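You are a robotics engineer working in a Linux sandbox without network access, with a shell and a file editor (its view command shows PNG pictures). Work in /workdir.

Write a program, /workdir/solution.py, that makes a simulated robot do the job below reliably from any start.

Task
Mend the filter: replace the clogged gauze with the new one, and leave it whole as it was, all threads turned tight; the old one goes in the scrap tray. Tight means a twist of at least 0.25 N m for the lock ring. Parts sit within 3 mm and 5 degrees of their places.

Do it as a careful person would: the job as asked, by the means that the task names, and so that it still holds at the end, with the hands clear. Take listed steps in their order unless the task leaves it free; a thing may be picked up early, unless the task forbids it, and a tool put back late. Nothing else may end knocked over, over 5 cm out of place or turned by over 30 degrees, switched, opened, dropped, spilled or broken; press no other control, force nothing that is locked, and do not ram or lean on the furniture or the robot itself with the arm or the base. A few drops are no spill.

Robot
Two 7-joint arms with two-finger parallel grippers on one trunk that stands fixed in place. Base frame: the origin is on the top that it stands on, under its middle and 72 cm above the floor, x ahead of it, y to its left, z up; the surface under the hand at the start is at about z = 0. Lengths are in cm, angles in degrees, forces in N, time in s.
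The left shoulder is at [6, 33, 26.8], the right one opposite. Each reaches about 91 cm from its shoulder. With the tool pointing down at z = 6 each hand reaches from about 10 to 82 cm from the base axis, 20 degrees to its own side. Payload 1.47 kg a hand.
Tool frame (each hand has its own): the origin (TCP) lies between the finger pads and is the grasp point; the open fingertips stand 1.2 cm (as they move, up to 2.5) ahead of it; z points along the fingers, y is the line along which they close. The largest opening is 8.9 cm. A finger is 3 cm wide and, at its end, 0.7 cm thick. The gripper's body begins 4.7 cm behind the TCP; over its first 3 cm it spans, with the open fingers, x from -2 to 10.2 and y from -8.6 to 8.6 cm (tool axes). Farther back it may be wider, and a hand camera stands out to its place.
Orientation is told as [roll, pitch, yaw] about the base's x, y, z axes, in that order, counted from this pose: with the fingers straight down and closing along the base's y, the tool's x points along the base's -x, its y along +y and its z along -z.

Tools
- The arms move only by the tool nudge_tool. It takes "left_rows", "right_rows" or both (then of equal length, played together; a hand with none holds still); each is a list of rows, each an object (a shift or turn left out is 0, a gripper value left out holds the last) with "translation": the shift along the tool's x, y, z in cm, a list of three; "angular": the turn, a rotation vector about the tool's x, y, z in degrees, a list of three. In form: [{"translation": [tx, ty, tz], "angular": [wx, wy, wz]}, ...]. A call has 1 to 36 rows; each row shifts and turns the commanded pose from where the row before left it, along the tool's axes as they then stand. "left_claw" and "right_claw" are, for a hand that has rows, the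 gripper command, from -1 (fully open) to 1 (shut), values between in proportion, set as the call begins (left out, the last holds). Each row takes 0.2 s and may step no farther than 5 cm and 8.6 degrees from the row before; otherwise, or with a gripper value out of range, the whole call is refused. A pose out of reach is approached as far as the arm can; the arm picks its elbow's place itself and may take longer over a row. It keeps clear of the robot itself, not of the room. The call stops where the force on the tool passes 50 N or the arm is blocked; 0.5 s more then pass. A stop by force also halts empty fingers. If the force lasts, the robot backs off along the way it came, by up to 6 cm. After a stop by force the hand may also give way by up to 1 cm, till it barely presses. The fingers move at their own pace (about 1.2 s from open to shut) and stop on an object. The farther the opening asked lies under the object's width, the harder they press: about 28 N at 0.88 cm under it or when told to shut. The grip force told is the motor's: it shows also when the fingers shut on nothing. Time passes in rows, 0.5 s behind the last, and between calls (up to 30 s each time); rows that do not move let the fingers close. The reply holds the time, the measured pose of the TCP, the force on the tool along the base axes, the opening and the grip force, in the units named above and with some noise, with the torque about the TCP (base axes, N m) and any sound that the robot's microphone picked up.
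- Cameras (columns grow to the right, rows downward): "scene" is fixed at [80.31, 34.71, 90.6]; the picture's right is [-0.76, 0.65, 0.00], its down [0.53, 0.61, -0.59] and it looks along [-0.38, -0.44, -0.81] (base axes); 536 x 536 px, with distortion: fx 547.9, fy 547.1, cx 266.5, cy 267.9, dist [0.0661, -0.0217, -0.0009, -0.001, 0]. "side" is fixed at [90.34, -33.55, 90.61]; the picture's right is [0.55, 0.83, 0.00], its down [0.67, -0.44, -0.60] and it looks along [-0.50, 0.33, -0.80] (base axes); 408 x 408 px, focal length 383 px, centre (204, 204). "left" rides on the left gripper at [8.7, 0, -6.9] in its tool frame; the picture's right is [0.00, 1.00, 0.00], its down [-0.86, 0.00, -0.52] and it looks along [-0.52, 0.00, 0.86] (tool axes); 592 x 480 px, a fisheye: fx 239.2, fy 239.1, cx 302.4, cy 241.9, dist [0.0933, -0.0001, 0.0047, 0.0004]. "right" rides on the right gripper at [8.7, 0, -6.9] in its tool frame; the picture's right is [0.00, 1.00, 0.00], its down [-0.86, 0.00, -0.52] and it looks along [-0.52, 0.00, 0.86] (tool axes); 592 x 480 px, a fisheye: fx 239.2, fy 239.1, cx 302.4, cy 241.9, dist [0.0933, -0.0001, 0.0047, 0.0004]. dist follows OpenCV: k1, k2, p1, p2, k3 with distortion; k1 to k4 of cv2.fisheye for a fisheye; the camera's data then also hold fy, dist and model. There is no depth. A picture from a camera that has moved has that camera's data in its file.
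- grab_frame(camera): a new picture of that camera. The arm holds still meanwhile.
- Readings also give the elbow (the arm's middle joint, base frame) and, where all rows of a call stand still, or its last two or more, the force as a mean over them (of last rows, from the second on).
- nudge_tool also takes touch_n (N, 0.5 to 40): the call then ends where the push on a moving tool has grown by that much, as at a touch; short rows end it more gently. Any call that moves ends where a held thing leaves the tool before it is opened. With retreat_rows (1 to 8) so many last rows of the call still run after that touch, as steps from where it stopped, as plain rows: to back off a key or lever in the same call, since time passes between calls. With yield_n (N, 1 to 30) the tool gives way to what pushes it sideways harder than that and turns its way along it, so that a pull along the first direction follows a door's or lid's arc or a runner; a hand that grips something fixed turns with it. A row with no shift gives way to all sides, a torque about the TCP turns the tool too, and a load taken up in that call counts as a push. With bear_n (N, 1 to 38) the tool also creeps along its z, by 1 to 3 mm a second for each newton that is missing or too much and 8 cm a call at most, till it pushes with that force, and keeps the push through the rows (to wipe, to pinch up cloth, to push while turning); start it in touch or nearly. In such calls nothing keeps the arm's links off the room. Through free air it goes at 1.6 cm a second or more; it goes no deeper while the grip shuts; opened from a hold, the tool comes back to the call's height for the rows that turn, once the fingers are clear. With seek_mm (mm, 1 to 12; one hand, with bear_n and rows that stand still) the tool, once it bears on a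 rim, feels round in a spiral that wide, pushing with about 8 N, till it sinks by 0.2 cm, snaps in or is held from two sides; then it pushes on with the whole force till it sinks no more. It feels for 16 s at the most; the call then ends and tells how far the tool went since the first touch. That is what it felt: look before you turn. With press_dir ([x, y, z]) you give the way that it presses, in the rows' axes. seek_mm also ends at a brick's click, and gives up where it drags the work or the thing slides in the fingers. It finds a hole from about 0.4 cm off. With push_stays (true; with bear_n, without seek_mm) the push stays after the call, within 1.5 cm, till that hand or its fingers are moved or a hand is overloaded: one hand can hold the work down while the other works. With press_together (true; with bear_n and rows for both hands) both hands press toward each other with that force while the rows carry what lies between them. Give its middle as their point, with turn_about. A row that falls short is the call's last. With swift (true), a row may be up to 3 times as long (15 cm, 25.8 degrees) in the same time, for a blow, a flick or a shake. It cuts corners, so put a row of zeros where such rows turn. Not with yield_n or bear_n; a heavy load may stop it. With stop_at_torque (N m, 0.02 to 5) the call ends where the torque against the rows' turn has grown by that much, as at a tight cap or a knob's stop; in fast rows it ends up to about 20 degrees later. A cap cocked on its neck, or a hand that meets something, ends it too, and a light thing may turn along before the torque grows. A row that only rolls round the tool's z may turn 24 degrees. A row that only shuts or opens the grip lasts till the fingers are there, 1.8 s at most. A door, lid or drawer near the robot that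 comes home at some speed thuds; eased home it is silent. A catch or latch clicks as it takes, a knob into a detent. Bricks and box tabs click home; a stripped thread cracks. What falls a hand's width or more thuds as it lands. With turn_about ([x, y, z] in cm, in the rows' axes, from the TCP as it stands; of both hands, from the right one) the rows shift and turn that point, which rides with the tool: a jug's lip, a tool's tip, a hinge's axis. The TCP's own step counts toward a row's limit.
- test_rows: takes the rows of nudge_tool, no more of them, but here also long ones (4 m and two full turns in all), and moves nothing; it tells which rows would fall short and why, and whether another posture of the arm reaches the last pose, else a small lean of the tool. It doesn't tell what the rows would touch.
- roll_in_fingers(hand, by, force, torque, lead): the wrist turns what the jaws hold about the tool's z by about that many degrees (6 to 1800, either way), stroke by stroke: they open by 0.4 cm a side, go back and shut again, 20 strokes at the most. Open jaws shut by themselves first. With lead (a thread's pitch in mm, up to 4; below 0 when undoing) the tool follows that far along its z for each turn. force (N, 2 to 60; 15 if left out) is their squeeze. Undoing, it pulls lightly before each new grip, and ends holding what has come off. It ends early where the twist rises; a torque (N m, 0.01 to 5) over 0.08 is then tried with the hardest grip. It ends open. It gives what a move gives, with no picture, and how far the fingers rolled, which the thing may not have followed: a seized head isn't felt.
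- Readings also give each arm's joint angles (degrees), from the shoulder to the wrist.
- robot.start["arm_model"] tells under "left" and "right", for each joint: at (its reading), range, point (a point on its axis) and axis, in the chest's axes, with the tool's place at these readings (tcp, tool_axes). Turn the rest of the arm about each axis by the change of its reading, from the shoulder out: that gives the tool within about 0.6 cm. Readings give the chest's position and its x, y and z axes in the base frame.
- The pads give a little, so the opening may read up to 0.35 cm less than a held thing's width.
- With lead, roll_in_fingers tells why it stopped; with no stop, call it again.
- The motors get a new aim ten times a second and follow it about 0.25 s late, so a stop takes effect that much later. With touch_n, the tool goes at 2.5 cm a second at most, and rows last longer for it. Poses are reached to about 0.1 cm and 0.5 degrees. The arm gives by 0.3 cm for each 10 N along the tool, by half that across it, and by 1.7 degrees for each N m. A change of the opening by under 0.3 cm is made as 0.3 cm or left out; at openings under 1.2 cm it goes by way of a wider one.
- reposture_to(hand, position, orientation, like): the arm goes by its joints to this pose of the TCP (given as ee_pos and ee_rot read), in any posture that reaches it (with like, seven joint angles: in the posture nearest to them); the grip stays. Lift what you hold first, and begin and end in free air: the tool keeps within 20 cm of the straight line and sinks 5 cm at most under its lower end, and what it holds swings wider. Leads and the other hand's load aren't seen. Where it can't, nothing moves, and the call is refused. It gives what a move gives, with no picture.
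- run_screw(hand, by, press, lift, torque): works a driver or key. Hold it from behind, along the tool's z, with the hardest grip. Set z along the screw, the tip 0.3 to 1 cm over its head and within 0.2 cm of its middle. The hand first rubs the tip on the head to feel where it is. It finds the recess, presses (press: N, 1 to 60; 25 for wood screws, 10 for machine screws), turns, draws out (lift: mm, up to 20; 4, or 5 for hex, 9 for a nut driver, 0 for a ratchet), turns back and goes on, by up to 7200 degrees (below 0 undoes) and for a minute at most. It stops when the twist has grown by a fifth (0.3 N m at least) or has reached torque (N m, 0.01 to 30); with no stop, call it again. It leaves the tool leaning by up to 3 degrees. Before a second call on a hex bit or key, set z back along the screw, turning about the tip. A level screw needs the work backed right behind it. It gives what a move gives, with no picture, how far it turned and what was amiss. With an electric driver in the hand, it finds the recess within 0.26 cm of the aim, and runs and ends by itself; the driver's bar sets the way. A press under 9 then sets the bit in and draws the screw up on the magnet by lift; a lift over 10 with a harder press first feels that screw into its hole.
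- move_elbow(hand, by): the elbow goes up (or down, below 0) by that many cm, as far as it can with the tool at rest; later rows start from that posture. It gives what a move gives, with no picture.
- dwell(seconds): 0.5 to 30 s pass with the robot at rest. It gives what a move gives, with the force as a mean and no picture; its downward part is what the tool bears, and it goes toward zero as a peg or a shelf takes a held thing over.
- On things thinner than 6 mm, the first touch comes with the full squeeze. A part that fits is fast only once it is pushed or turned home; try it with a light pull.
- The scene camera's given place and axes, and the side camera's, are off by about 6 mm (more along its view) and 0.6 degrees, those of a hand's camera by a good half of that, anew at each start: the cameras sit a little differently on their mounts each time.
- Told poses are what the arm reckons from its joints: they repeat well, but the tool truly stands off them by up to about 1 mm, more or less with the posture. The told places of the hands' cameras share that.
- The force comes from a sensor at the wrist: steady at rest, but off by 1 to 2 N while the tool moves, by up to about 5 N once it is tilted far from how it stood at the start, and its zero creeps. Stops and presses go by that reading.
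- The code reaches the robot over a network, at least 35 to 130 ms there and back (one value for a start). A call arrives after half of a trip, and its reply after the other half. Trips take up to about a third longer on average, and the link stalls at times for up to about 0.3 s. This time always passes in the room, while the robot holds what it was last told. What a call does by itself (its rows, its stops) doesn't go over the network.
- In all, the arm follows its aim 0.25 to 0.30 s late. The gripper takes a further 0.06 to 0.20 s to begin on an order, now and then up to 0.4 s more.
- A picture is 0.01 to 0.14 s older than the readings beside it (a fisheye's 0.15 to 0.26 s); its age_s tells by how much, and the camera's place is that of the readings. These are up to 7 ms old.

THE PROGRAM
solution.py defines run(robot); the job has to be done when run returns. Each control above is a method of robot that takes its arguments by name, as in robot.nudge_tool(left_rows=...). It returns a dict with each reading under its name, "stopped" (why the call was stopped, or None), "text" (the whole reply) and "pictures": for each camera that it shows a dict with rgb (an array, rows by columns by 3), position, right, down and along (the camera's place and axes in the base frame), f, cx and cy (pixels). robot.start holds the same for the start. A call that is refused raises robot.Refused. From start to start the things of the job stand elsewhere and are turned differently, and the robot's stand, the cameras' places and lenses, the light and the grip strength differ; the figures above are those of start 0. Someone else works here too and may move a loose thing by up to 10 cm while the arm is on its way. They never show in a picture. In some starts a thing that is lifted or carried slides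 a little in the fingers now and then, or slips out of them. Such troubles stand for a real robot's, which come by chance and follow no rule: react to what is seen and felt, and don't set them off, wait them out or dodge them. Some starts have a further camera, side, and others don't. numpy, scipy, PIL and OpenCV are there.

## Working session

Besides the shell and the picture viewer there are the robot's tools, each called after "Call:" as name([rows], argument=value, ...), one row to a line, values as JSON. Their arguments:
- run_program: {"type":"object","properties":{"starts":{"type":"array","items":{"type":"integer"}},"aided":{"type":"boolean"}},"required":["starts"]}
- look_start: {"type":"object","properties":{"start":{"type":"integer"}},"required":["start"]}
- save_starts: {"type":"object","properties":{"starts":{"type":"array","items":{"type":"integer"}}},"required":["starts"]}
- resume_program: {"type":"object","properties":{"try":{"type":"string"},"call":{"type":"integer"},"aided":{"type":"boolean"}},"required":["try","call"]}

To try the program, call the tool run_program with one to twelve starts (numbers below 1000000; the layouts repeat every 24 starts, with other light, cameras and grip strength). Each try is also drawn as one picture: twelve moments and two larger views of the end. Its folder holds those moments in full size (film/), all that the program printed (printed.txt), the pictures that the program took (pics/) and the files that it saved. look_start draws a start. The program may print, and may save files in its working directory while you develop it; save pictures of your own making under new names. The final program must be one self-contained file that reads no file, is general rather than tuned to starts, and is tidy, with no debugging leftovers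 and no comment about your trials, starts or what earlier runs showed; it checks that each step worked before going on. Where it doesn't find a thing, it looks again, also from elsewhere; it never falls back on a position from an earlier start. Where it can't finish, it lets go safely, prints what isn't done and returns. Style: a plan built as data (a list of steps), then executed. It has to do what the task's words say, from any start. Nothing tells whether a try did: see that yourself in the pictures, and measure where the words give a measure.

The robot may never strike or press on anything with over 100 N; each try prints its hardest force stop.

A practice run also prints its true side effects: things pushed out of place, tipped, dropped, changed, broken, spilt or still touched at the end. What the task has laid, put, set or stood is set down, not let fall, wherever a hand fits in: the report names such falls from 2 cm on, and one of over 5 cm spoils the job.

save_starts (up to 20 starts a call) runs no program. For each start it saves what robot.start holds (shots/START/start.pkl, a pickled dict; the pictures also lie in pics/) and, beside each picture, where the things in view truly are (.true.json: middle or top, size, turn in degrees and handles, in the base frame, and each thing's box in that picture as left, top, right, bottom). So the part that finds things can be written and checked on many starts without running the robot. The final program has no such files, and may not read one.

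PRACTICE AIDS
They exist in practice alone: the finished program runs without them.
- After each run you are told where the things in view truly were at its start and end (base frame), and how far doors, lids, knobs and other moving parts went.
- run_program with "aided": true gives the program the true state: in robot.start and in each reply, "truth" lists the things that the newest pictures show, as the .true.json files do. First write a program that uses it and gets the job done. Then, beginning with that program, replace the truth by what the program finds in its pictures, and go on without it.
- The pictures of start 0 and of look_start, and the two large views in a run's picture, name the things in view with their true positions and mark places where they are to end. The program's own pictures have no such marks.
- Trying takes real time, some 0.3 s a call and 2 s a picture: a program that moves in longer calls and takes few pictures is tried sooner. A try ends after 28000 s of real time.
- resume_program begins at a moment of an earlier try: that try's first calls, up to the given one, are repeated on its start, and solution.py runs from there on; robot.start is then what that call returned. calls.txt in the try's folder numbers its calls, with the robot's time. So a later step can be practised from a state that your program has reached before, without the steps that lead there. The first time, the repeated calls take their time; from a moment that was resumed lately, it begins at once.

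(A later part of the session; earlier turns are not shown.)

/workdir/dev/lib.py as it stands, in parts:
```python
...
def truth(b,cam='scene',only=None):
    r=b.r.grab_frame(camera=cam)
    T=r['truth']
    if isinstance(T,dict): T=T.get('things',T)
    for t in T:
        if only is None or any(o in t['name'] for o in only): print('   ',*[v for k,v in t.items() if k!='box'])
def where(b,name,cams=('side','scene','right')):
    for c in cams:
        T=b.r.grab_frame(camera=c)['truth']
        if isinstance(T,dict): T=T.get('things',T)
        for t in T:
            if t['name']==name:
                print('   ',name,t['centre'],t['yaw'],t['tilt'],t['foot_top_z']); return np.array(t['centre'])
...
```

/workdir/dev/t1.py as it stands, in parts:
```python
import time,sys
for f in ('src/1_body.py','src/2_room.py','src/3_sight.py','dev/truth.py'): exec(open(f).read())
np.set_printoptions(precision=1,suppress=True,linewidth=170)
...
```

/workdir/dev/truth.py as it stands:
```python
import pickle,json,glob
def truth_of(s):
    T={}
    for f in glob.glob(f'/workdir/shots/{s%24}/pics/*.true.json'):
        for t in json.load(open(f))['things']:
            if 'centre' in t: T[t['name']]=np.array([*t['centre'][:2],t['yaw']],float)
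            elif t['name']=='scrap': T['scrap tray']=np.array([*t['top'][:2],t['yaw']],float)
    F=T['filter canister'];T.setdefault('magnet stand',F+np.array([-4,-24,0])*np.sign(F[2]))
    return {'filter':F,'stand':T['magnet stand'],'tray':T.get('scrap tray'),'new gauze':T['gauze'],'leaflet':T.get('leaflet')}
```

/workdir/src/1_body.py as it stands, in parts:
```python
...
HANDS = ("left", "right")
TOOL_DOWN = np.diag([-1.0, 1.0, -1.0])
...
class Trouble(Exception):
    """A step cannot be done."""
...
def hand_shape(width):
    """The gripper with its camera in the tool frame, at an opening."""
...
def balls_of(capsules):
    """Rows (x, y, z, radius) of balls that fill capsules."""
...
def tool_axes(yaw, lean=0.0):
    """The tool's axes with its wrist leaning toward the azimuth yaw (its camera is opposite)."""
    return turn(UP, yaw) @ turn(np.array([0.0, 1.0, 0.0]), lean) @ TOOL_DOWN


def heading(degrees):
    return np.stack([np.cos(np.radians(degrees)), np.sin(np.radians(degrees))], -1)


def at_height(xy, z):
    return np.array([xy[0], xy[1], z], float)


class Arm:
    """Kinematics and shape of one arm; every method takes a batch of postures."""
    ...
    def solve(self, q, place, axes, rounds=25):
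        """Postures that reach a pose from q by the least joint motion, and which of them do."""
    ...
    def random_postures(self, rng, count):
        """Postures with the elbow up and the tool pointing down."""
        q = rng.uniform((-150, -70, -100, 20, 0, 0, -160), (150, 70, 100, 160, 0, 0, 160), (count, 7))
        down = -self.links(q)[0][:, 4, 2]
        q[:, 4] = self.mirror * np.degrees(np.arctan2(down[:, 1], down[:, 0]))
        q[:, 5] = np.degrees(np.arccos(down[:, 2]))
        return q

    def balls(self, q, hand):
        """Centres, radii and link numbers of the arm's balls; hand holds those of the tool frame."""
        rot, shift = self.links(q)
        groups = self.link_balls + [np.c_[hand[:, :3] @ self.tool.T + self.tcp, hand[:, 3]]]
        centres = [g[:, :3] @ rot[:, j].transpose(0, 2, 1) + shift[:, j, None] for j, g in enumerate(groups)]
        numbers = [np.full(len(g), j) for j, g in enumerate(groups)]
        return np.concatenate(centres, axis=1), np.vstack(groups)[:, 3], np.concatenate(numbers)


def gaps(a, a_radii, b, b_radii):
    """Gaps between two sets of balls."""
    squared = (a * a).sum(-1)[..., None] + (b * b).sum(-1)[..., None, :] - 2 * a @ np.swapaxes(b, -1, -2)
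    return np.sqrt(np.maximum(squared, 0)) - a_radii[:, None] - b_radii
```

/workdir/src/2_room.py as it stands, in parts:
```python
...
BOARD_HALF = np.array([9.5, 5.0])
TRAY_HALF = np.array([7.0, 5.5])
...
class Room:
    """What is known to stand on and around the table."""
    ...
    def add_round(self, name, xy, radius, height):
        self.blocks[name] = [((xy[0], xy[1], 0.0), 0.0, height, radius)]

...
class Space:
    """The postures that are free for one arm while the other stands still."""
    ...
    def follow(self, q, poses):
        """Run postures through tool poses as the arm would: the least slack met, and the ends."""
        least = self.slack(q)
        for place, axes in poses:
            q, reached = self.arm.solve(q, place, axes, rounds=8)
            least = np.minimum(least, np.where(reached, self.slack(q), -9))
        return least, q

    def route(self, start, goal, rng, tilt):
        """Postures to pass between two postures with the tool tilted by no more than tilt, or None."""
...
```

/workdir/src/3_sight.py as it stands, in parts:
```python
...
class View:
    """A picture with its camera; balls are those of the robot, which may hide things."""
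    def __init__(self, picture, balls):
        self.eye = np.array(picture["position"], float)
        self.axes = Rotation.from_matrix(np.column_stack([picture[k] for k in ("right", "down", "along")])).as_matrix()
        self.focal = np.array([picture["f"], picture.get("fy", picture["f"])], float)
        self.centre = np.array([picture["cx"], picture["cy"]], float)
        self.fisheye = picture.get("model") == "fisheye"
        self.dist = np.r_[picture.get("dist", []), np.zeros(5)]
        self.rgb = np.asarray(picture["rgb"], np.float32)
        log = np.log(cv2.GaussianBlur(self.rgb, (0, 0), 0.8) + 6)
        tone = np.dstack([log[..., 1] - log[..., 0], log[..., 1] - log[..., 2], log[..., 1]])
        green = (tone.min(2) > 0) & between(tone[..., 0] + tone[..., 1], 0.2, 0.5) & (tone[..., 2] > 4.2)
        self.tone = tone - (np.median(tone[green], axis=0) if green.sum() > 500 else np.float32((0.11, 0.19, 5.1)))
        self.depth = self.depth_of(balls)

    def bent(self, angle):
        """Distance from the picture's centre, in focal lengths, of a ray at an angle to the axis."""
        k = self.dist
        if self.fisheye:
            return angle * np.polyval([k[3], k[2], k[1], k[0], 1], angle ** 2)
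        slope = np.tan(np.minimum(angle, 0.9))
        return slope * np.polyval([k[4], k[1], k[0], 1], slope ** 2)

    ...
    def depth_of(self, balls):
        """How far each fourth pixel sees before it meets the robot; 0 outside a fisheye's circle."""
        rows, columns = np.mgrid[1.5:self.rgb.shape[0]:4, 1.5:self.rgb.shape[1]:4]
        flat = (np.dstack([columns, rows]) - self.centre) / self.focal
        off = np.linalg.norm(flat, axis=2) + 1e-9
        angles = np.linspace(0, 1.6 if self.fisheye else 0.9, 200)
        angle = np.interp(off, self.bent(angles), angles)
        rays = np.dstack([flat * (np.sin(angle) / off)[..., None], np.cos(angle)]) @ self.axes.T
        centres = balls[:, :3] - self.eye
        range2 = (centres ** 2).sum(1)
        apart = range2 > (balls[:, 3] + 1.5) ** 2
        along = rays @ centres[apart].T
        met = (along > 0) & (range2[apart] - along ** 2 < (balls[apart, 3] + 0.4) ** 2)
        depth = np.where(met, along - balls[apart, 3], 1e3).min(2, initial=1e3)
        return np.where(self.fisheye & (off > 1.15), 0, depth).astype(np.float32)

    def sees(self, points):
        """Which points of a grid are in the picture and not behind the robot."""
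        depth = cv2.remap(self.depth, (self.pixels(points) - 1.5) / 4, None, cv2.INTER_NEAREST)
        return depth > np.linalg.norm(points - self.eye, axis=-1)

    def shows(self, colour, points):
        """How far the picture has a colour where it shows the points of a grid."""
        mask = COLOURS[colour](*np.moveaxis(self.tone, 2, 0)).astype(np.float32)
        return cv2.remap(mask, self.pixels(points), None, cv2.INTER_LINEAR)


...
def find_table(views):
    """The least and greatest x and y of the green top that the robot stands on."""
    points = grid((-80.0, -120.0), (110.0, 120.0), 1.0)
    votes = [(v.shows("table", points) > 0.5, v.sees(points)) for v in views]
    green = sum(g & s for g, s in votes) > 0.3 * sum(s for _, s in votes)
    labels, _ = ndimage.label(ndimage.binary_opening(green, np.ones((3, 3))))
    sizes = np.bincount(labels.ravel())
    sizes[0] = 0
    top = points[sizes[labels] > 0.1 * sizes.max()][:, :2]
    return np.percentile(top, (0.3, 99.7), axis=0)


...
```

```bash
cd /workdir; python3 - <<'EOF'
import re
s=open('src/1_body.py').read()
s=s.replace('''    def balls(self, q, hand):''','''    def seeds(self, rng, place, axes):
        """For each pose, a random posture that faces it with the hand rolled as it asks."""
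        q = self.random_postures(rng, len(axes))
        now, wanted = (self.pose(q)[0] - self.points[0]), place - self.points[0]
        swing = np.arctan2(wanted[..., 1], wanted[..., 0]) - np.arctan2(now[:, 1], now[:, 0])
        q[:, 0] += self.mirror * np.degrees(swing)
        roll = self.pose(q)[1].transpose(0, 2, 1) @ axes
        q[:, 6] += self.mirror * np.degrees(np.arctan2(-roll[:, 0, 1], roll[:, 1, 1]))
        return (q + 180) % 360 - 180

    def balls(self, q, hand):''')
open('src/1_body.py','w').write(s)
s=open('src/3_sight.py').read()
s=s.replace('''    sizes = np.bincount(labels.ravel())
    sizes[0] = 0
    top = points[sizes[labels] > 0.1 * sizes.max()][:, :2]
''','''    sizes = np.bincount(labels[np.linalg.norm(points, axis=2) < 45], minlength=labels.max() + 1)
    sizes[0] = 0
    top = points[sizes[labels] > 0.1 * sizes.max()][:, :2]
''')
s=s.replace("    votes = [(v.shows(\"table\", points) > 0.5, v.sees(points)) for v in views]\n","""    votes = [(v.shows("table", points) > 0.5, v.sees(points) & (np.linalg.norm(points - v.eye, axis=2) < 2 * v.eye[2]))
             for v in views]
""")
open('src/3_sight.py','w').write(s)
EOF
cat > src/4_drive.py <<'EOF'

# ---------------------------------------------------------------- moving

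Stance = namedtuple("Stance", "score slack hand option posture sweep")
YAWS = np.arange(-180.0, 180.0, 15.0)


def other_hand(hand):
    return HANDS[1 - HANDS.index(hand)]


def upright(xy, heights):
    """The tool pointing down at some heights over a spot, as poses for given yaws."""
    return lambda yaws: [(at_height(xy, z), tool_axes(yaws)) for z in heights]


class Driver:
    """The robot, with its last readings, its commanded poses and what it knows of the room."""

    def __init__(self, robot):
        self.robot, self.reply, self.room = robot, robot.start, Room()
        self.rng = np.random.default_rng(0)
        self.arms = {hand: Arm(robot.start, hand) for hand in HANDS}
        self.aim = {hand: self.pose(hand) for hand in HANDS}
        self.load = {hand: [] for hand in HANDS}

    def read(self, hand, name):
        return np.array(self.reply[f"{hand}_{name}"], float)

    def posture(self, hand):
        return self.read(hand, "joint angles")

    def pose(self, hand):
        rotation = Rotation.from_euler("xyz", self.read(hand, "ee_rot"), degrees=True)
        return self.read(hand, "ee_pos"), rotation.as_matrix() @ TOOL_DOWN

    def hand_balls(self, hand, width=None):
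        return balls_of(hand_shape(self.read(hand, "width") if width is None else width) + self.load[hand])

    def balls(self, hand, links=8):
        centres, radii, numbers = self.arms[hand].balls(self.posture(hand), self.hand_balls(hand))
        return np.c_[centres[0], radii][numbers < links]

    def look(self, camera):
        return self.view(self.robot.grab_frame(camera=camera)["pictures"][camera])

    def view(self, picture):
        return View(picture, np.vstack([Space.MAST] + [self.balls(hand) for hand in HANDS]))

    def nudge(self, hand, rows, **options):
        """Play rows; returns why they were stopped, if they were."""
        self.reply = self.robot.nudge_tool(**{f"{hand}_rows": rows}, **options)
        return self.reply["stopped"]

    def rest(self, seconds=0.5):
        self.reply = self.robot.dwell(seconds=seconds)

    def move(self, hand, place, axes=None, step=3.0, turn_step=8.0, **options):
        """Go straight to a pose, in rows of at most step and turn_step; returns why it stopped short."""
        start, now = self.aim[hand]
        axes = now if axes is None else axes
        twist = Rotation.from_matrix(now.T @ axes).as_rotvec()
        count = int(max(np.linalg.norm(place - start) / step, np.degrees(np.linalg.norm(twist)) / turn_step)) + 1
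        rows = []
        for _ in range(count):
            rows.append({"translation": (now.T @ (place - start) / count).tolist(),
                         "angular": (np.degrees(twist) / count).tolist()})
            now = now @ Rotation.from_rotvec(twist / count).as_matrix()
        self.aim[hand] = (place, axes)
        for first in range(0, count, 36):
            stopped = self.nudge(hand, rows[first:first + 36], **options)
            if stopped:
                self.aim[hand] = self.pose(hand)
                return stopped
        return None

    def settle(self, hand, place, axes, within=0.05):
        """Go to a pose in free air and take out what is left of the error."""
        stopped = self.move(hand, place, axes)
        for _ in range(4):
            self.rest()
            self.aim[hand] = at, now = self.pose(hand)
            if stopped or np.abs(at - place).max() < within and np.abs(now - axes).max() < 0.012:
                break
            stopped = self.move(hand, place, axes)
        if np.linalg.norm(self.pose(hand)[0] - place) > 0.5:
            raise Trouble(f"the {hand} hand does not get to {place.round(1)}: {stopped}")

    def grip(self, hand, width):
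        """Drive the fingers to an opening; returns the opening that they reach."""
        self.nudge(hand, [{}, {}], **{f"{hand}_claw": float(np.clip(1 - width / 4.45, -1, 1))})
        return self.read(hand, "width")

    def stance(self, hand, script, options, width, ignore=(), tries=10):
        """The best option and posture for a script of tool poses, given from the work backward."""
        arm, options = self.arms[hand], np.tile(options, tries + 1)
        space = Space(arm, self.room, self.balls(other_hand(hand), links=2), self.hand_balls(hand, width), ignore)
        poses = [(np.broadcast_to(place, (len(options), 3)), axes) for place, axes in script(options)]
        seeds = arm.seeds(self.rng, *poses[0])
        seeds[:len(options) // (tries + 1), :6] = self.posture(hand)[:6]
        first, reached = arm.solve(seeds, *poses[0])
        slack = np.where(reached, space.slack(first), -9)
        kept = np.argsort(-slack)[:max(np.sum(slack > -1), 1)]
        least, sweep = space.follow(first[kept], [(place[kept], axes[kept]) for place, axes in poses[1:]])
        least, last = np.minimum(least, slack[kept]), sweep[-1]
        effort = np.abs(last - self.posture(hand)) @ (1, 1, 1, 1, 1, 1, 0.4) + np.abs(last[:, [2, 4]]).sum(1)
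        score = np.minimum(least, 2.5) - 0.002 * effort
        best = score.argmax()
        return Stance(score[best], least[best], hand, options[kept[best]], last[best], sweep[:, best])

    def make_way(self, stance, width):
        """Move the other arm if it is near where this one is to work."""
        idle = other_hand(stance.hand)
        centres, radii, links = self.arms[stance.hand].balls(stance.sweep, self.hand_balls(stance.hand, width))
        needed = centres[:, links > 1].reshape(-1, 3), np.tile(radii[links > 1], len(centres))
        arm, balls, now = self.arms[idle], self.hand_balls(idle), self.posture(idle)
        q = np.vstack([now, arm.random_postures(self.rng, 1500)])
        q[:, 6] = now[6].clip(-150, 150)
        slack = Space(arm, self.room, self.balls(stance.hand), balls).slack(q)
        q = np.vstack([now, q[(slack > 2) & (arm.pose(q)[0][:, 2] > 28)]])
        centres, radii, links = arm.balls(q, balls)
        apart = np.array([gaps(c[links > 1], radii[links > 1], *needed).min() for c in centres])
        if apart[0] > 5.5:
            return
        outward = -arm.mirror * centres[:, links > 4, 1].mean(1)
        score = np.minimum(apart, 14) + 0.05 * np.minimum(outward, 60) - 0.01 * np.abs(q - now).sum(1)
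        best = score.argmax()
        if best:
            self.travel(idle, q[best])

    def take(self, stance, width):
        if stance.slack < -0.5:
            raise Trouble(f"the {stance.hand} arm has no room to work")
        self.make_way(stance, width)
        self.travel(stance.hand, stance.posture)

    def travel(self, hand, goal):
        """Go through free air to a posture."""
        arm = self.arms[hand]
        for _ in range(6):
            space = Space(arm, self.room, self.balls(other_hand(hand)), self.hand_balls(hand))
            way = space.route(self.posture(hand), goal, self.rng, 20 if self.load[hand] else 40)
            if way is not None and all(self.swing(hand, posture) for posture in way):
                return
        raise Trouble(f"the {hand} arm finds no way")

    def swing(self, hand, goal):
        """Go straight by the joints, in short swings; tells whether the arm got there."""
        start = self.posture(hand)
        for q in np.linspace(start, goal, int(np.abs(goal - start)[:6].max() / 45) + 2)[1:]:
            place, axes = self.arms[hand].pose(q)
            angles = Rotation.from_matrix(axes[0] @ TOOL_DOWN).as_euler("xyz", degrees=True)
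            try:
                self.reply = self.robot.reposture_to(hand=hand, position=place[0].tolist(),
                                                     orientation=angles.tolist(), like=q.tolist())
            except self.robot.Refused:
                return False
            self.aim[hand] = self.pose(hand)
            if self.reply["stopped"] or np.abs(self.posture(hand) - q).max() > 15:
                return False
        return True

EOF
python3 - <<'EOF'
s=open('/workdir/src/2_room.py').read()
s=s.replace('''the least slack met, and the ends."""
        least = self.slack(q)
        for place, axes in poses:
            q, reached = self.arm.solve(q, place, axes, rounds=8)
            least = np.minimum(least, np.where(reached, self.slack(q), -9))
        return least, q
''','''the least slack, and the postures passed."""
        least, passed = self.slack(q), [q]
        for place, axes in poses:
            q, reached = self.arm.solve(q, place, axes, rounds=8)
            least = np.minimum(least, np.where(reached, self.slack(q), -9))
            passed.append(q)
        return least, np.array(passed)
''')
open('/workdir/src/2_room.py','w').write(s)
EOF
python3 dev/t1.py | cut -c1-90 | grep -E "^(15|19|20|23|13|17|3) "
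cat > dev/t2.py <<'EOF'
import time,sys
for f in ('src/1_body.py','src/2_room.py','src/3_sight.py','src/4_drive.py','dev/truth.py'): exec(open(f).read())
np.set_printoptions(precision=1,suppress=True,linewidth=170)
rooms=pickle.load(open('dev/rooms.pkl','rb'))
class Fake: pass
def side(F,az,lean,back=0,up=0):
    R=tool_axes(az,lean);return at_height(F,7.6+up)-0.3*R[...,0]-R[...,2]+back*np.c_[heading(az),0*az],R
for s in range(24):
    t0=time.time()
    r=Fake();r.start=pickle.load(open(f'shots/{s}/start.pkl','rb'));d=Driver(r);T=truth_of(s);R=d.room
    R.table,R.leaflet=rooms[s];F=T['filter']
    R.blocks['board']=[(F,BOARD_HALF,1.5),(F,np.array([8.,0]),6,1.8)];R.add_round('filter',F,3,17)
    R.add_round('stand',T['stand'],2.4,3);R.add_round('gauze',T['new gauze'],1.5,5.8);R.blocks['tray']=[(T['tray'],TRAY_HALF,2.5)]
    line=f'{s:2d}'
    for h in HANDS:
        line+=f' || {h[0]}'
        for n,xy,zs,w,ig in (('fil',F,(12.5,19,26),6.5,('filter',)),('sta',T['stand'],(7.6,12,17),4.5,('stand',)),('gau',T['new gauze'],(5.5,10,15),5,('gauze',)),('tra',T['tray'],(5.9,10,14),5,('tray',))):
            line+=f' {n} {d.stance(h,upright(xy,zs),YAWS,w,ig).slack:4.1f}'
        for span in (300,240,180,120,60):
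            st=d.stance(h,lambda y:[(at_height(F,10.8),tool_axes(y+k)) for k in list(range(0,span//2+1,30))+list(range(span//2-30,-span//2-1,-30))],YAWS[::2],5,('filter',))
            if st.slack>0.3: break
        line+=f' roll {span} {st.slack:4.1f}'
        st=d.stance(h,lambda a:[side(F,a+10,45),side(F,a-10,45),side(F,a,45),side(F,a,45,3),side(F,a,45,3,10)],YAWS,7.5,('filter','board'))
        line+=f' side {st.option:4.0f} {st.slack:4.1f}'
    print(line,f'{time.time()-t0:.1f}',flush=True)
EOF
python3 dev/t2.py
```

```text
3 [-29. -80.  42.  49.] L [-16.6  -7.8  88.1] None | fil 0.38 1.8 | boa 0.12 4.0 0 | tra 0
13 [-27.5 -44.   35.   84. ] L [-16.2  35.4 111.3] None | fil 0.34 0.0 | boa 0.11 1.4 -90 
15 [-37. -79.  63. 118.] L [ 31.9 -49.  276.5] [ 0.1 -0.8  0.5] | fil 0.44 0.0 | boa 0.23 
17 [-10. -49.  64.  83.] L [ 39.3  -0.5 252.9] [ 1.   1.7 -0.1] | fil 0.18 2.1 | boa 0.23 
19 [-20. -80.  62. 116.] L [ 32.1 -32.8 283.3] [ 0.2 -0.4  0.3] | fil 0.37 0.7 | boa 0.28 
20 [ -79. -120.   30.   74.] L [-30.9  33.    8.3] None | fil 0.54 0.5 | boa 0.15 2.5 0 | 
23 [ -64. -119.   35.   84.] L [-14.2  28.9  90.2] None | fil 0.44 0.5 | boa 0.09 2.5 0 | 
 0 || l fil  3.1 sta -9.0 gau  1.0 tra  2.8 roll 300  1.4 side   75  2.9 || r fil  2.6 sta  3.1 gau  2.5 tra  4.5 roll 300  1.6 side  -45  3.1 1.1
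 1 || l fil  3.5 sta  2.5 gau -9.0 tra -9.0 roll 180  0.9 side   30  2.4 || r fil  1.2 sta  2.9 gau -2.5 tra  3.1 roll 60  1.3 side   30  2.4 1.6
 2 || l fil  3.3 sta -9.0 gau -9.0 tra  4.4 roll 300  1.6 side   45  2.7 || r fil  2.9 sta  2.6 gau  2.9 tra  3.6 roll 300  1.6 side   90  4.5 1.2
 3 || l fil  3.3 sta -9.0 gau  5.0 tra  2.6 roll 300  1.6 side    0  8.2 || r fil  2.7 sta -1.8 gau  2.9 tra  5.8 roll 300  1.6 side   60  5.3 1.2
 4 || l fil  1.1 sta  2.8 gau  5.5 tra  2.7 roll 60  1.6 side  -60  2.8 || r fil  2.9 sta  2.5 gau  5.5 tra -9.0 roll 180  1.6 side  -15  7.2 1.5
 5 || l fil  3.5 sta  2.5 gau  0.6 tra -9.0 roll 120  1.6 side   30  2.4 || r fil  1.0 sta  2.9 gau  0.6 tra  3.5 roll 120  0.5 side   30  2.4 1.5
 6 || l fil  0.6 sta -9.0 gau -0.4 tra -0.0 roll 60 -0.1 side   75  0.6 || r fil  3.3 sta  1.7 gau  2.0 tra  2.6 roll 300  1.6 side  -30  3.5 1.1
 7 || l fil  3.3 sta  5.4 gau  0.4 tra  1.0 roll 300  1.5 side    0  3.7 || r fil  3.3 sta  0.7 gau  0.4 tra  2.9 roll 300  1.6 side   15  6.5 1.1
 8 || l fil  3.5 sta  2.5 gau -0.3 tra -9.9 roll 120  1.6 side   45  1.7 || r fil  1.2 sta  2.9 gau  1.2 tra  3.1 roll 120  0.5 side  165  1.2 1.5
 9 || l fil  3.3 sta -9.0 gau -9.0 tra  5.9 roll 300  1.6 side   30  3.2 || r fil  2.8 sta  1.3 gau  2.5 tra  2.9 roll 300  1.6 side   75  3.1 1.2
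10 || l fil  3.3 sta -9.0 gau  2.1 tra  5.7 roll 300  1.6 side   45  2.9 || r fil  3.3 sta  2.7 gau  2.7 tra  5.7 roll 300  1.6 side  -45  4.9 1.2
11 || l fil  3.3 sta  2.5 gau -9.0 tra  5.8 roll 300  1.6 side   45  4.7 || r fil  3.3 sta  3.2 gau  2.6 tra -9.0 roll 300  1.6 side  -60  4.9 1.1
12 || l fil  0.4 sta  2.0 gau  2.7 tra -1.0 roll 60  1.6 side  -90  3.1 || r fil  2.8 sta  2.0 gau  3.3 tra -9.0 roll 180  1.1 side  -15  4.9 1.5
13 || l fil  0.4 sta  2.0 gau  2.6 tra -0.4 roll 60  1.6 side  -75  2.6 || r fil  2.8 sta  2.0 gau  2.7 tra -9.0 roll 180  1.1 side    0  4.1 1.4
14 || l fil  2.7 sta  3.1 gau  3.1 tra  1.2 roll 180  0.5 side   15  2.4 || r fil  3.2 sta  2.4 gau  3.4 tra -9.0 roll 300  0.8 side   15  3.1 1.2
15 || l fil  3.5 sta  2.2 gau -0.2 tra -9.0 roll 180  0.8 side    0  3.8 || r fil  1.0 sta  3.9 gau -0.2 tra  4.3 roll 60  1.2 side    0  3.0 1.5
16 || l fil  1.9 sta -9.0 gau -9.0 tra  1.1 roll 60  0.7 side   45  2.2 || r fil  3.6 sta  0.3 gau  3.6 tra  2.1 roll 300  1.2 side  -45  3.5 1.0
17 || l fil  2.5 sta -3.8 gau  2.8 tra  3.3 roll 60  1.6 side    0  2.9 || r fil  3.5 sta -9.0 gau -9.3 tra  0.2 roll 120  1.6 side    0  3.8 1.6
18 || l fil  3.3 sta  2.6 gau  2.9 tra  4.4 roll 300  1.6 side   30  3.2 || r fil  3.3 sta  2.9 gau  2.9 tra -9.0 roll 300  1.6 side  -60  5.9 1.2
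19 || l fil  3.5 sta  2.5 gau  0.4 tra -9.0 roll 120  1.6 side   45  1.1 || r fil  1.2 sta  2.9 gau  0.4 tra  2.4 roll 120  0.5 side  165  1.2 1.6
20 || l fil  2.5 sta  5.7 gau  3.1 tra -0.2 roll 300  1.6 side   15  2.5 || r fil  3.0 sta  0.3 gau  3.6 tra -9.0 roll 300  1.6 side   30  3.4 0.9
21 || l fil  1.3 sta  1.0 gau  2.1 tra  3.9 roll 60  1.6 side  -15  2.3 || r fil  3.4 sta  1.6 gau  2.0 tra -9.0 roll 120  1.6 side    0  2.4 1.4
22 || l fil  0.4 sta  2.0 gau  5.5 tra -1.0 roll 60  1.6 side  -75  2.6 || r fil  2.8 sta  2.0 gau  5.5 tra -9.0 roll 180  1.2 side    0  4.1 1.4
23 || l fil  0.4 sta  2.0 gau  5.5 tra -0.5 roll 60  1.6 side  -45  2.5 || r fil  2.8 sta  2.0 gau  5.5 tra -9.0 roll 180  1.1 side    0  4.1 1.4
```

```bash
cd /workdir; python3 - <<'EOF'
import pickle
for s in (15,20,8,12,0,5):
    p=pickle.load(open(f'shots/{s}/start.pkl','rb'))['pictures']
    print(s,[(c,round(x['f']),x['rgb'].shape[:2],x.get('dist')) for c,x in p.items()])
s=open('src/3_sight.py').read()
s=s.replace("slope = np.tan(np.minimum(angle, 0.9))","slope = np.tan(np.minimum(angle, self.widest))")
s=s.replace("np.linspace(0, 1.6 if self.fisheye else 0.9, 200)","np.linspace(0, self.widest, 200)")
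s=s.replace("""        self.rgb = np.asarray(picture["rgb"], np.float32)
""","""        self.rgb = np.asarray(picture["rgb"], np.float32)
        self.widest = 1.6 if self.fisheye else np.arctan(0.6 * np.hypot(*self.rgb.shape[:2]) / self.focal[0])
""")
open('src/3_sight.py','w').write(s)
EOF
python3 dev/t1.py | cut -c1-190 | grep -E "^(15|19|20|23|8|12|22) "
cat > dev/t2.py <<'EOF'
import time,sys
for f in ('src/1_body.py','src/2_room.py','src/3_sight.py','src/4_drive.py','dev/truth.py'): exec(open(f).read())
np.set_printoptions(precision=1,suppress=True,linewidth=170)
rooms=pickle.load(open('dev/rooms.pkl','rb'))
class Fake: pass
def gp(xy,z,yaw,lean,up=0,out=0):
    R=tool_axes(yaw,lean);s=np.sin(np.radians(lean))
    return at_height(xy,z+up+1.5*(1-abs(s))*abs(s))+1.5*s*R[...,0]-2.4*R[...,2]+out*s*np.c_[heading(yaw),0*yaw],R
for s in (1,3,5,6,7,8,12,13,15,16,17,19,20,21):
    t0=time.time()
    r=Fake();r.start=pickle.load(open(f'shots/{s}/start.pkl','rb'));d=Driver(r);T=truth_of(s);R=d.room
    R.table,R.leaflet=rooms[s];F=T['filter']
    R.blocks['board']=[(F,BOARD_HALF,1.5),(F,np.array([8.,0]),6,1.8)];R.add_round('filter',F,3,17)
    R.add_round('stand',T['stand'],2.4,3);R.add_round('gauze',T['new gauze'],1.5,5.8);R.blocks['tray']=[(T['tray'],TRAY_HALF,2.5)]
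    line=f'{s:2d}'
    for h in HANDS:
        line+=f' || {h[0]}'
        for n,xy,z,w,ig in (('fil',F,10,5,('filter',)),('sta',T['stand'],5.2,4.5,('stand',)),('gau',T['new gauze'],3,5,('gauze',)),('tra',T['tray'],3.5,5,('tray',))):
            line+=f' {n}'
            for lean in (0,20,40):
                line+=f' {max(-9,d.stance(h,lambda y:[gp(xy,z,y,lean),gp(xy,z,y,lean,5),gp(xy,z,y,lean,9.5),gp(xy,z,y,lean,9.5,5)],YAWS,w,ig).slack):4.1f}'
    print(line,f'{time.time()-t0:.1f}',flush=True)
EOF
python3 dev/t2.py
```

```text
15 [('scene', 214, (536, 536), array([ 0.0661, -0.0217, -0.0009, -0.001 ,  0.    ])), ('right', 239, (480, 592), array([ 0.0933, -0.0001,  0.0047,  0.0004])), ('left', 239, (480, 592), array([ 0.0933, -0.0001,  0.0047,  0.0004])), ('side', 379, (408, 408), None)]
20 [('scene', 213, (536, 536), array([ 0.0661, -0.0217, -0.0009, -0.001 ,  0.    ])), ('right', 239, (480, 592), array([ 0.0933, -0.0001,  0.0047,  0.0004])), ('left', 239, (480, 592), array([ 0.0933, -0.0001,  0.0047,  0.0004])), ('side', 528, (408, 408), None)]
8 [('scene', 229, (536, 536), array([ 0.0661, -0.0217, -0.0009, -0.001 ,  0.    ])), ('right', 239, (480, 592), array([ 0.0933, -0.0001,  0.0047,  0.0004])), ('left', 239, (480, 592), array([ 0.0933, -0.0001,  0.0047,  0.0004])), ('side', 509, (408, 408), None)]
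12 [('scene', 266, (536, 536), array([ 0.0661, -0.0217, -0.0009, -0.001 ,  0.    ])), ('right', 239, (480, 592), array([ 0.0933, -0.0001,  0.0047,  0.0004])), ('left', 239, (480, 592), array([ 0.0933, -0.0001,  0.0047,  0.0004])), ('side', 553, (408, 408), None)]
0 [('scene', 548, (536, 536), array([ 0.0661, -0.0217, -0.0009, -0.001 ,  0.    ])), ('right', 239, (480, 592), array([ 0.0933, -0.0001,  0.0047,  0.0004])), ('left', 239, (480, 592), array([ 0.0933, -0.0001,  0.0047,  0.0004])), ('side', 383, (408, 408), None)]
5 [('scene', 709, (536, 536), array([ 0.0661, -0.0217, -0.0009, -0.001 ,  0.    ])), ('right', 239, (480, 592), array([ 0.0933, -0.0001,  0.0047,  0.0004])), ('left', 239, (480, 592), array([ 0.0933, -0.0001,  0.0047,  0.0004])), ('side', 354, (408, 408), None)]
8 [-10. -80.  62.  50.] L [ 32.5 -29.3 278.6] [-0.1 -0.1  0.6] | fil 0.53 0.5 | boa 0.08 2.5 0 | tra 0.56 3.2 3 | sta 0.67 0.0 | new 0.50 0.6 0.3 0.8
12 [-36.  -44.4  36.   84. ] L [-17.   30.2  77.2] None | fil 0.33 0.5 | boa 0.10 1.0 0 | tra 0.72 0.4 -2 | sta 0.61 0.6 | new 0.48 0.5 0.3 0.8
15 [ -9. -79.  63.  50.] L [ 31.9 -49.  276.5] [ 0.1 -0.8  0.5] | fil 0.44 0.0 | boa 0.23 3.6 -90 | tra 0.38 1.5 4 | sta 0.68 0.5 | new 0.56 0.4 0.3 0.8
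19 [ -9. -80.  62.  48.] L [ 32.2 -32.7 283.2] [ 0.3 -0.3  0.2] | fil 0.37 0.7 | boa 0.28 4.3 -90 | tra 0.51 2.3 88 | sta 0.60 0.0 | new 0.35 0.4 0.2 0.8
20 [-41. -54.  30.  74.] L [-18.6  36.   91.2] None | fil 0.54 0.5 | boa 0.15 2.5 0 | tra 0.74 1.2 -6 | sta 0.69 0.5 | new 0.61 0.3 0.3 0.8
22 [-36. -43.  35.  85.] L [-14.4  36.6  90.4] None | fil 0.42 0.5 | boa 0.30 4.0 -90 | tra 0.72 0.4 -7 | sta 0.69 0.5 | new 0.52 0.5 0.3 0.8
23 [-37. -45.  35.  84.] L [-13.9  28.8  90.8] None | fil 0.44 0.5 | boa 0.09 2.5 0 | tra 0.74 0.6 -2 | sta 0.64 0.7 | new 0.55 0.1 0.3 0.8
 1 || l fil  3.2  3.3  3.8 sta  2.5  3.2  2.5 gau -2.8 -1.7  0.9 tra -9.0 -9.0  2.2 || r fil  2.6  3.7  2.4 sta  2.5  3.3  3.1 gau -1.7 -0.8  0.5 tra  3.5  2.3  3.1 1.6
 3 || l fil  3.2  3.6  3.8 sta -9.0  1.0  1.2 gau  5.0  4.4  4.2 tra  2.8  4.8  3.8 || r fil  2.6  3.7  3.9 sta -1.2  0.1  2.5 gau  2.5  4.1  4.4 tra  5.8  4.9  3.9 1.7
 5 || l fil  3.2  3.1  3.8 sta  2.5  3.2  2.5 gau  0.6  1.3  2.2 tra -9.0 -9.0 -9.0 || r fil  2.6  3.7  2.4 sta  2.5  3.3  3.1 gau  0.6  1.3  2.2 tra  2.9  2.3  2.8 1.6
 6 || l fil  0.6  1.5  0.5 sta -9.0 -2.0 -0.8 gau -0.4  0.2 -0.2 tra -0.5  1.1  0.9 || r fil  3.2  3.6  2.6 sta  1.7  2.8  3.4 gau  1.9  2.2  1.3 tra  2.5  2.7  2.6 1.4
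 7 || l fil  3.2  3.7  3.9 sta  6.1  4.3  3.1 gau  0.4  0.8  1.0 tra  2.0  2.2  4.0 || r fil  3.2  3.6  3.8 sta  1.2  3.6  3.1 gau  0.4  0.6  0.3 tra  2.8  3.4  5.0 1.7
 8 || l fil  3.2  3.1  3.8 sta  2.5  3.2  2.5 gau  0.2  0.2  3.4 tra -9.0 -9.0 -7.5 || r fil  2.6  3.7  2.4 sta  3.2  3.3  3.1 gau  1.2  2.2  2.5 tra  4.4  3.6  3.0 1.6
12 || l fil  0.4  2.4  3.3 sta  2.0  2.1  2.2 gau  3.3  2.8  2.7 tra  3.2  2.4  2.9 || r fil  3.2  3.6  3.8 sta  2.0  2.1  2.2 gau  4.0  3.2  3.0 tra -9.0  0.7  2.6 1.7
13 || l fil  0.4  2.4  3.3 sta  2.0  2.1  2.2 gau  2.6  2.6  1.7 tra  4.8  3.1  2.5 || r fil  3.2  3.6  3.8 sta  2.0  2.1  2.2 gau  2.6  2.6  1.7 tra -9.0 -9.0 -1.3 1.8
15 || l fil  3.2  3.2  3.8 sta  2.4  2.6  3.5 gau -0.3 -0.4 -1.0 tra -9.0 -9.0 -4.8 || r fil  2.6  3.7  2.9 sta  2.5  2.5  3.5 gau -0.3 -0.1  0.1 tra  5.2  3.0  4.2 1.6
16 || l fil  1.9  1.6  2.6 sta -9.0  0.7  2.9 gau -9.0 -9.0 -9.0 tra  1.0  2.4  2.5 || r fil  2.5  3.4  3.2 sta  0.3  2.1  3.1 gau  3.9  3.5  3.3 tra  2.0  2.7  2.8 1.4
17 || l fil  2.5  3.7  2.8 sta -4.1 -2.6 -0.8 gau  3.0  2.5  2.7 tra  3.2  2.7  2.6 || r fil  3.2  3.4  3.8 sta -9.0 -9.0 -2.0 gau -9.0 -9.0 -3.9 tra -0.1  2.1  3.6 1.5
19 || l fil  3.2  3.1  3.7 sta  2.5  3.2  2.5 gau  0.3  0.4 -0.8 tra -9.0 -9.0 -2.6 || r fil  2.6  3.7  2.4 sta  2.9  3.3  3.1 gau  0.3  0.4  0.7 tra  2.2  1.7  3.3 1.7
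20 || l fil  2.5  3.7  3.0 sta  4.9  3.7  5.5 gau  3.6  3.4  3.2 tra  2.6  2.4  3.5 || r fil  3.0  3.2  3.8 sta  0.7  3.0  2.6 gau  4.0  3.3  3.3 tra -9.0 -9.0 -1.2 2.0
21 || l fil  1.2  3.0  3.4 sta  1.7  1.4  1.6 gau  3.0  2.3  2.2 tra  3.1  2.4  3.8 || r fil  3.2  3.1  2.7 sta  1.6  0.5  0.6 gau -1.3  2.0  2.2 tra -9.0 -9.0 -4.7 1.8
```

```bash
cd /workdir; ls src; sed -e 's/for s in (1,3,5,6,7,8,12,13,15,16,17,19,20,21)/for s in (1,15,17,19)/' -e 's/for lean in (0,20,40)/for lean in (-25,30,45,55)/' dev/t2.py > dev/t2b.py; python3 dev/t2b.py; sed -n '/^def run/,$p' runs/013_start0/solution.py | head -60
```

```text
1_body.py
2_room.py
3_sight.py
4_drive.py
 1 || l fil  2.9  2.7  3.9  2.5 sta  2.6  3.2  2.8  3.0 gau  1.5 -0.2  1.2  1.2 tra  0.0  1.1  2.3  1.3 || r fil  3.7  3.2  2.7  2.5 sta  5.1  3.1  5.3  4.5 gau  2.1 -0.3  0.8  0.8 tra  3.9  3.9  3.2  3.6 2.2
15 || l fil  2.9  2.7  3.9  3.8 sta  2.7  3.4  2.9  3.0 gau -0.1 -1.0 -0.8 -1.1 tra -9.0 -9.0 -3.1 -5.6 || r fil  3.7  3.6  2.7  2.6 sta  3.3  2.7  3.6  3.1 gau -0.0 -0.1 -0.1  0.1 tra  4.8  2.6  3.7  2.2 2.2
17 || l fil  3.7  3.6  2.7  2.6 sta  0.1 -1.6 -0.2  1.0 gau  3.4  2.9  2.7  5.7 tra  2.7  2.8  2.8  3.0 || r fil  2.6  3.6  3.9  3.8 sta -2.1 -2.1 -9.0 -9.0 gau -9.0 -9.0 -2.4 -1.6 tra  2.8  2.8  2.6  4.2 2.2
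19 || l fil  2.9  3.8  3.0  3.8 sta  2.6  3.2  3.4  2.5 gau  0.5 -0.9 -0.6 -0.5 tra -9.0 -5.8 -3.0 -2.5 || r fil  3.7  3.6  2.7  2.6 sta  5.1  2.5  5.3  4.9 gau  1.5  1.2  0.5  0.6 tra  3.2  2.8  2.7  3.1 2.2
def run(robot):
    b=Bot(robot); h='right'
    b.go(h,[44,-48,19]); b.go(h,[44,-48,5]); b.go(h,[44,-48,2],touch_n=2,step=0.3); b.pic(h)
    b.claw(h,cw(5)); b.claw(h,cw(5),1); b.go(h,[44,-48,12]); b.pic(h);  bf=where(b,'flow baffle')
    b.go(h,[44,-46,19]);exact(b,h,[41,-15,19]); b.pic(h); exact(b,h,[41,-15,12.5]); b.pic(h)
    b.claw(h,cw(2.5)); b.claw(h,cw(2.5),2); b.pic(h)
    for z in (13,15,19):
        r=b.go(h,[41,-15,z],touch_n=12)
        if r['stopped']: break
    where(b,'clogged gauze'); b.pic(h)
    b.go(h,[45.6,16,19],[0,0,-130]); b.pic(h); b.go(h,[45.6,16,8]);b.go(h,[45.6,16,4],touch_n=2,step=0.3)
    b.claw(h,cw(5)); b.claw(h,cw(5),1); b.go(h,[45.6,16,19]); b.pic(h); where(b,'clogged gauze')
    b.go(h,[50.5,-20.4,19],[0,0,-10]); exact(b,h,[50.5,-20.4,5.5])
    b.claw(h,cw(2.5)); b.claw(h,cw(2.5),2)
    b.go(h,[50.5,-20.4,15]); exact(b,h,[41,-15,15],[0,0,-60]); where(b,'gauze')
    print('probe spigot')
    for dx in (0.5,0.35,0.25,0.15,0):
        b.go(h,[41,-15,14.3],verbose=False); exact(b,h,[41+dx,-15,14.3]); b.go(h,[41+dx,-15,12],touch_n=2,step=0.1); where(b,'gauze')
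    b.claw(h,cw(5)); b.claw(h,cw(5),1); b.go(h,[41,-15,19]); b.pic(h); where(b,'gauze')
    b.go(h,[bf[0],bf[1],19]); exact(b,h,[bf[0],bf[1],3.45]); b.claw(h,cw(2.8)); b.claw(h,cw(2.8),2); b.pic(h)
    b.go(h,[bf[0],bf[1],18]); exact(b,h,[41,-15,17.2]); b.pic(h); where(b,'flow baffle')
    for dx in (0.5,0.35,0.25,0.15,0):
        b.go(h,[41,-15,16.8],step=0.1,verbose=False); exact(b,h,[41+dx,-15,16.8]); b.go(h,[41+dx,-15,15],touch_n=2,step=0.1); where(b,'flow baffle'); where(b,'gauze')
    b.claw(h,cw(5)); b.claw(h,cw(5),1); b.go(h,[41,-15,19]); b.pic(h); where(b,'flow baffle'); where(b,'gauze')
```

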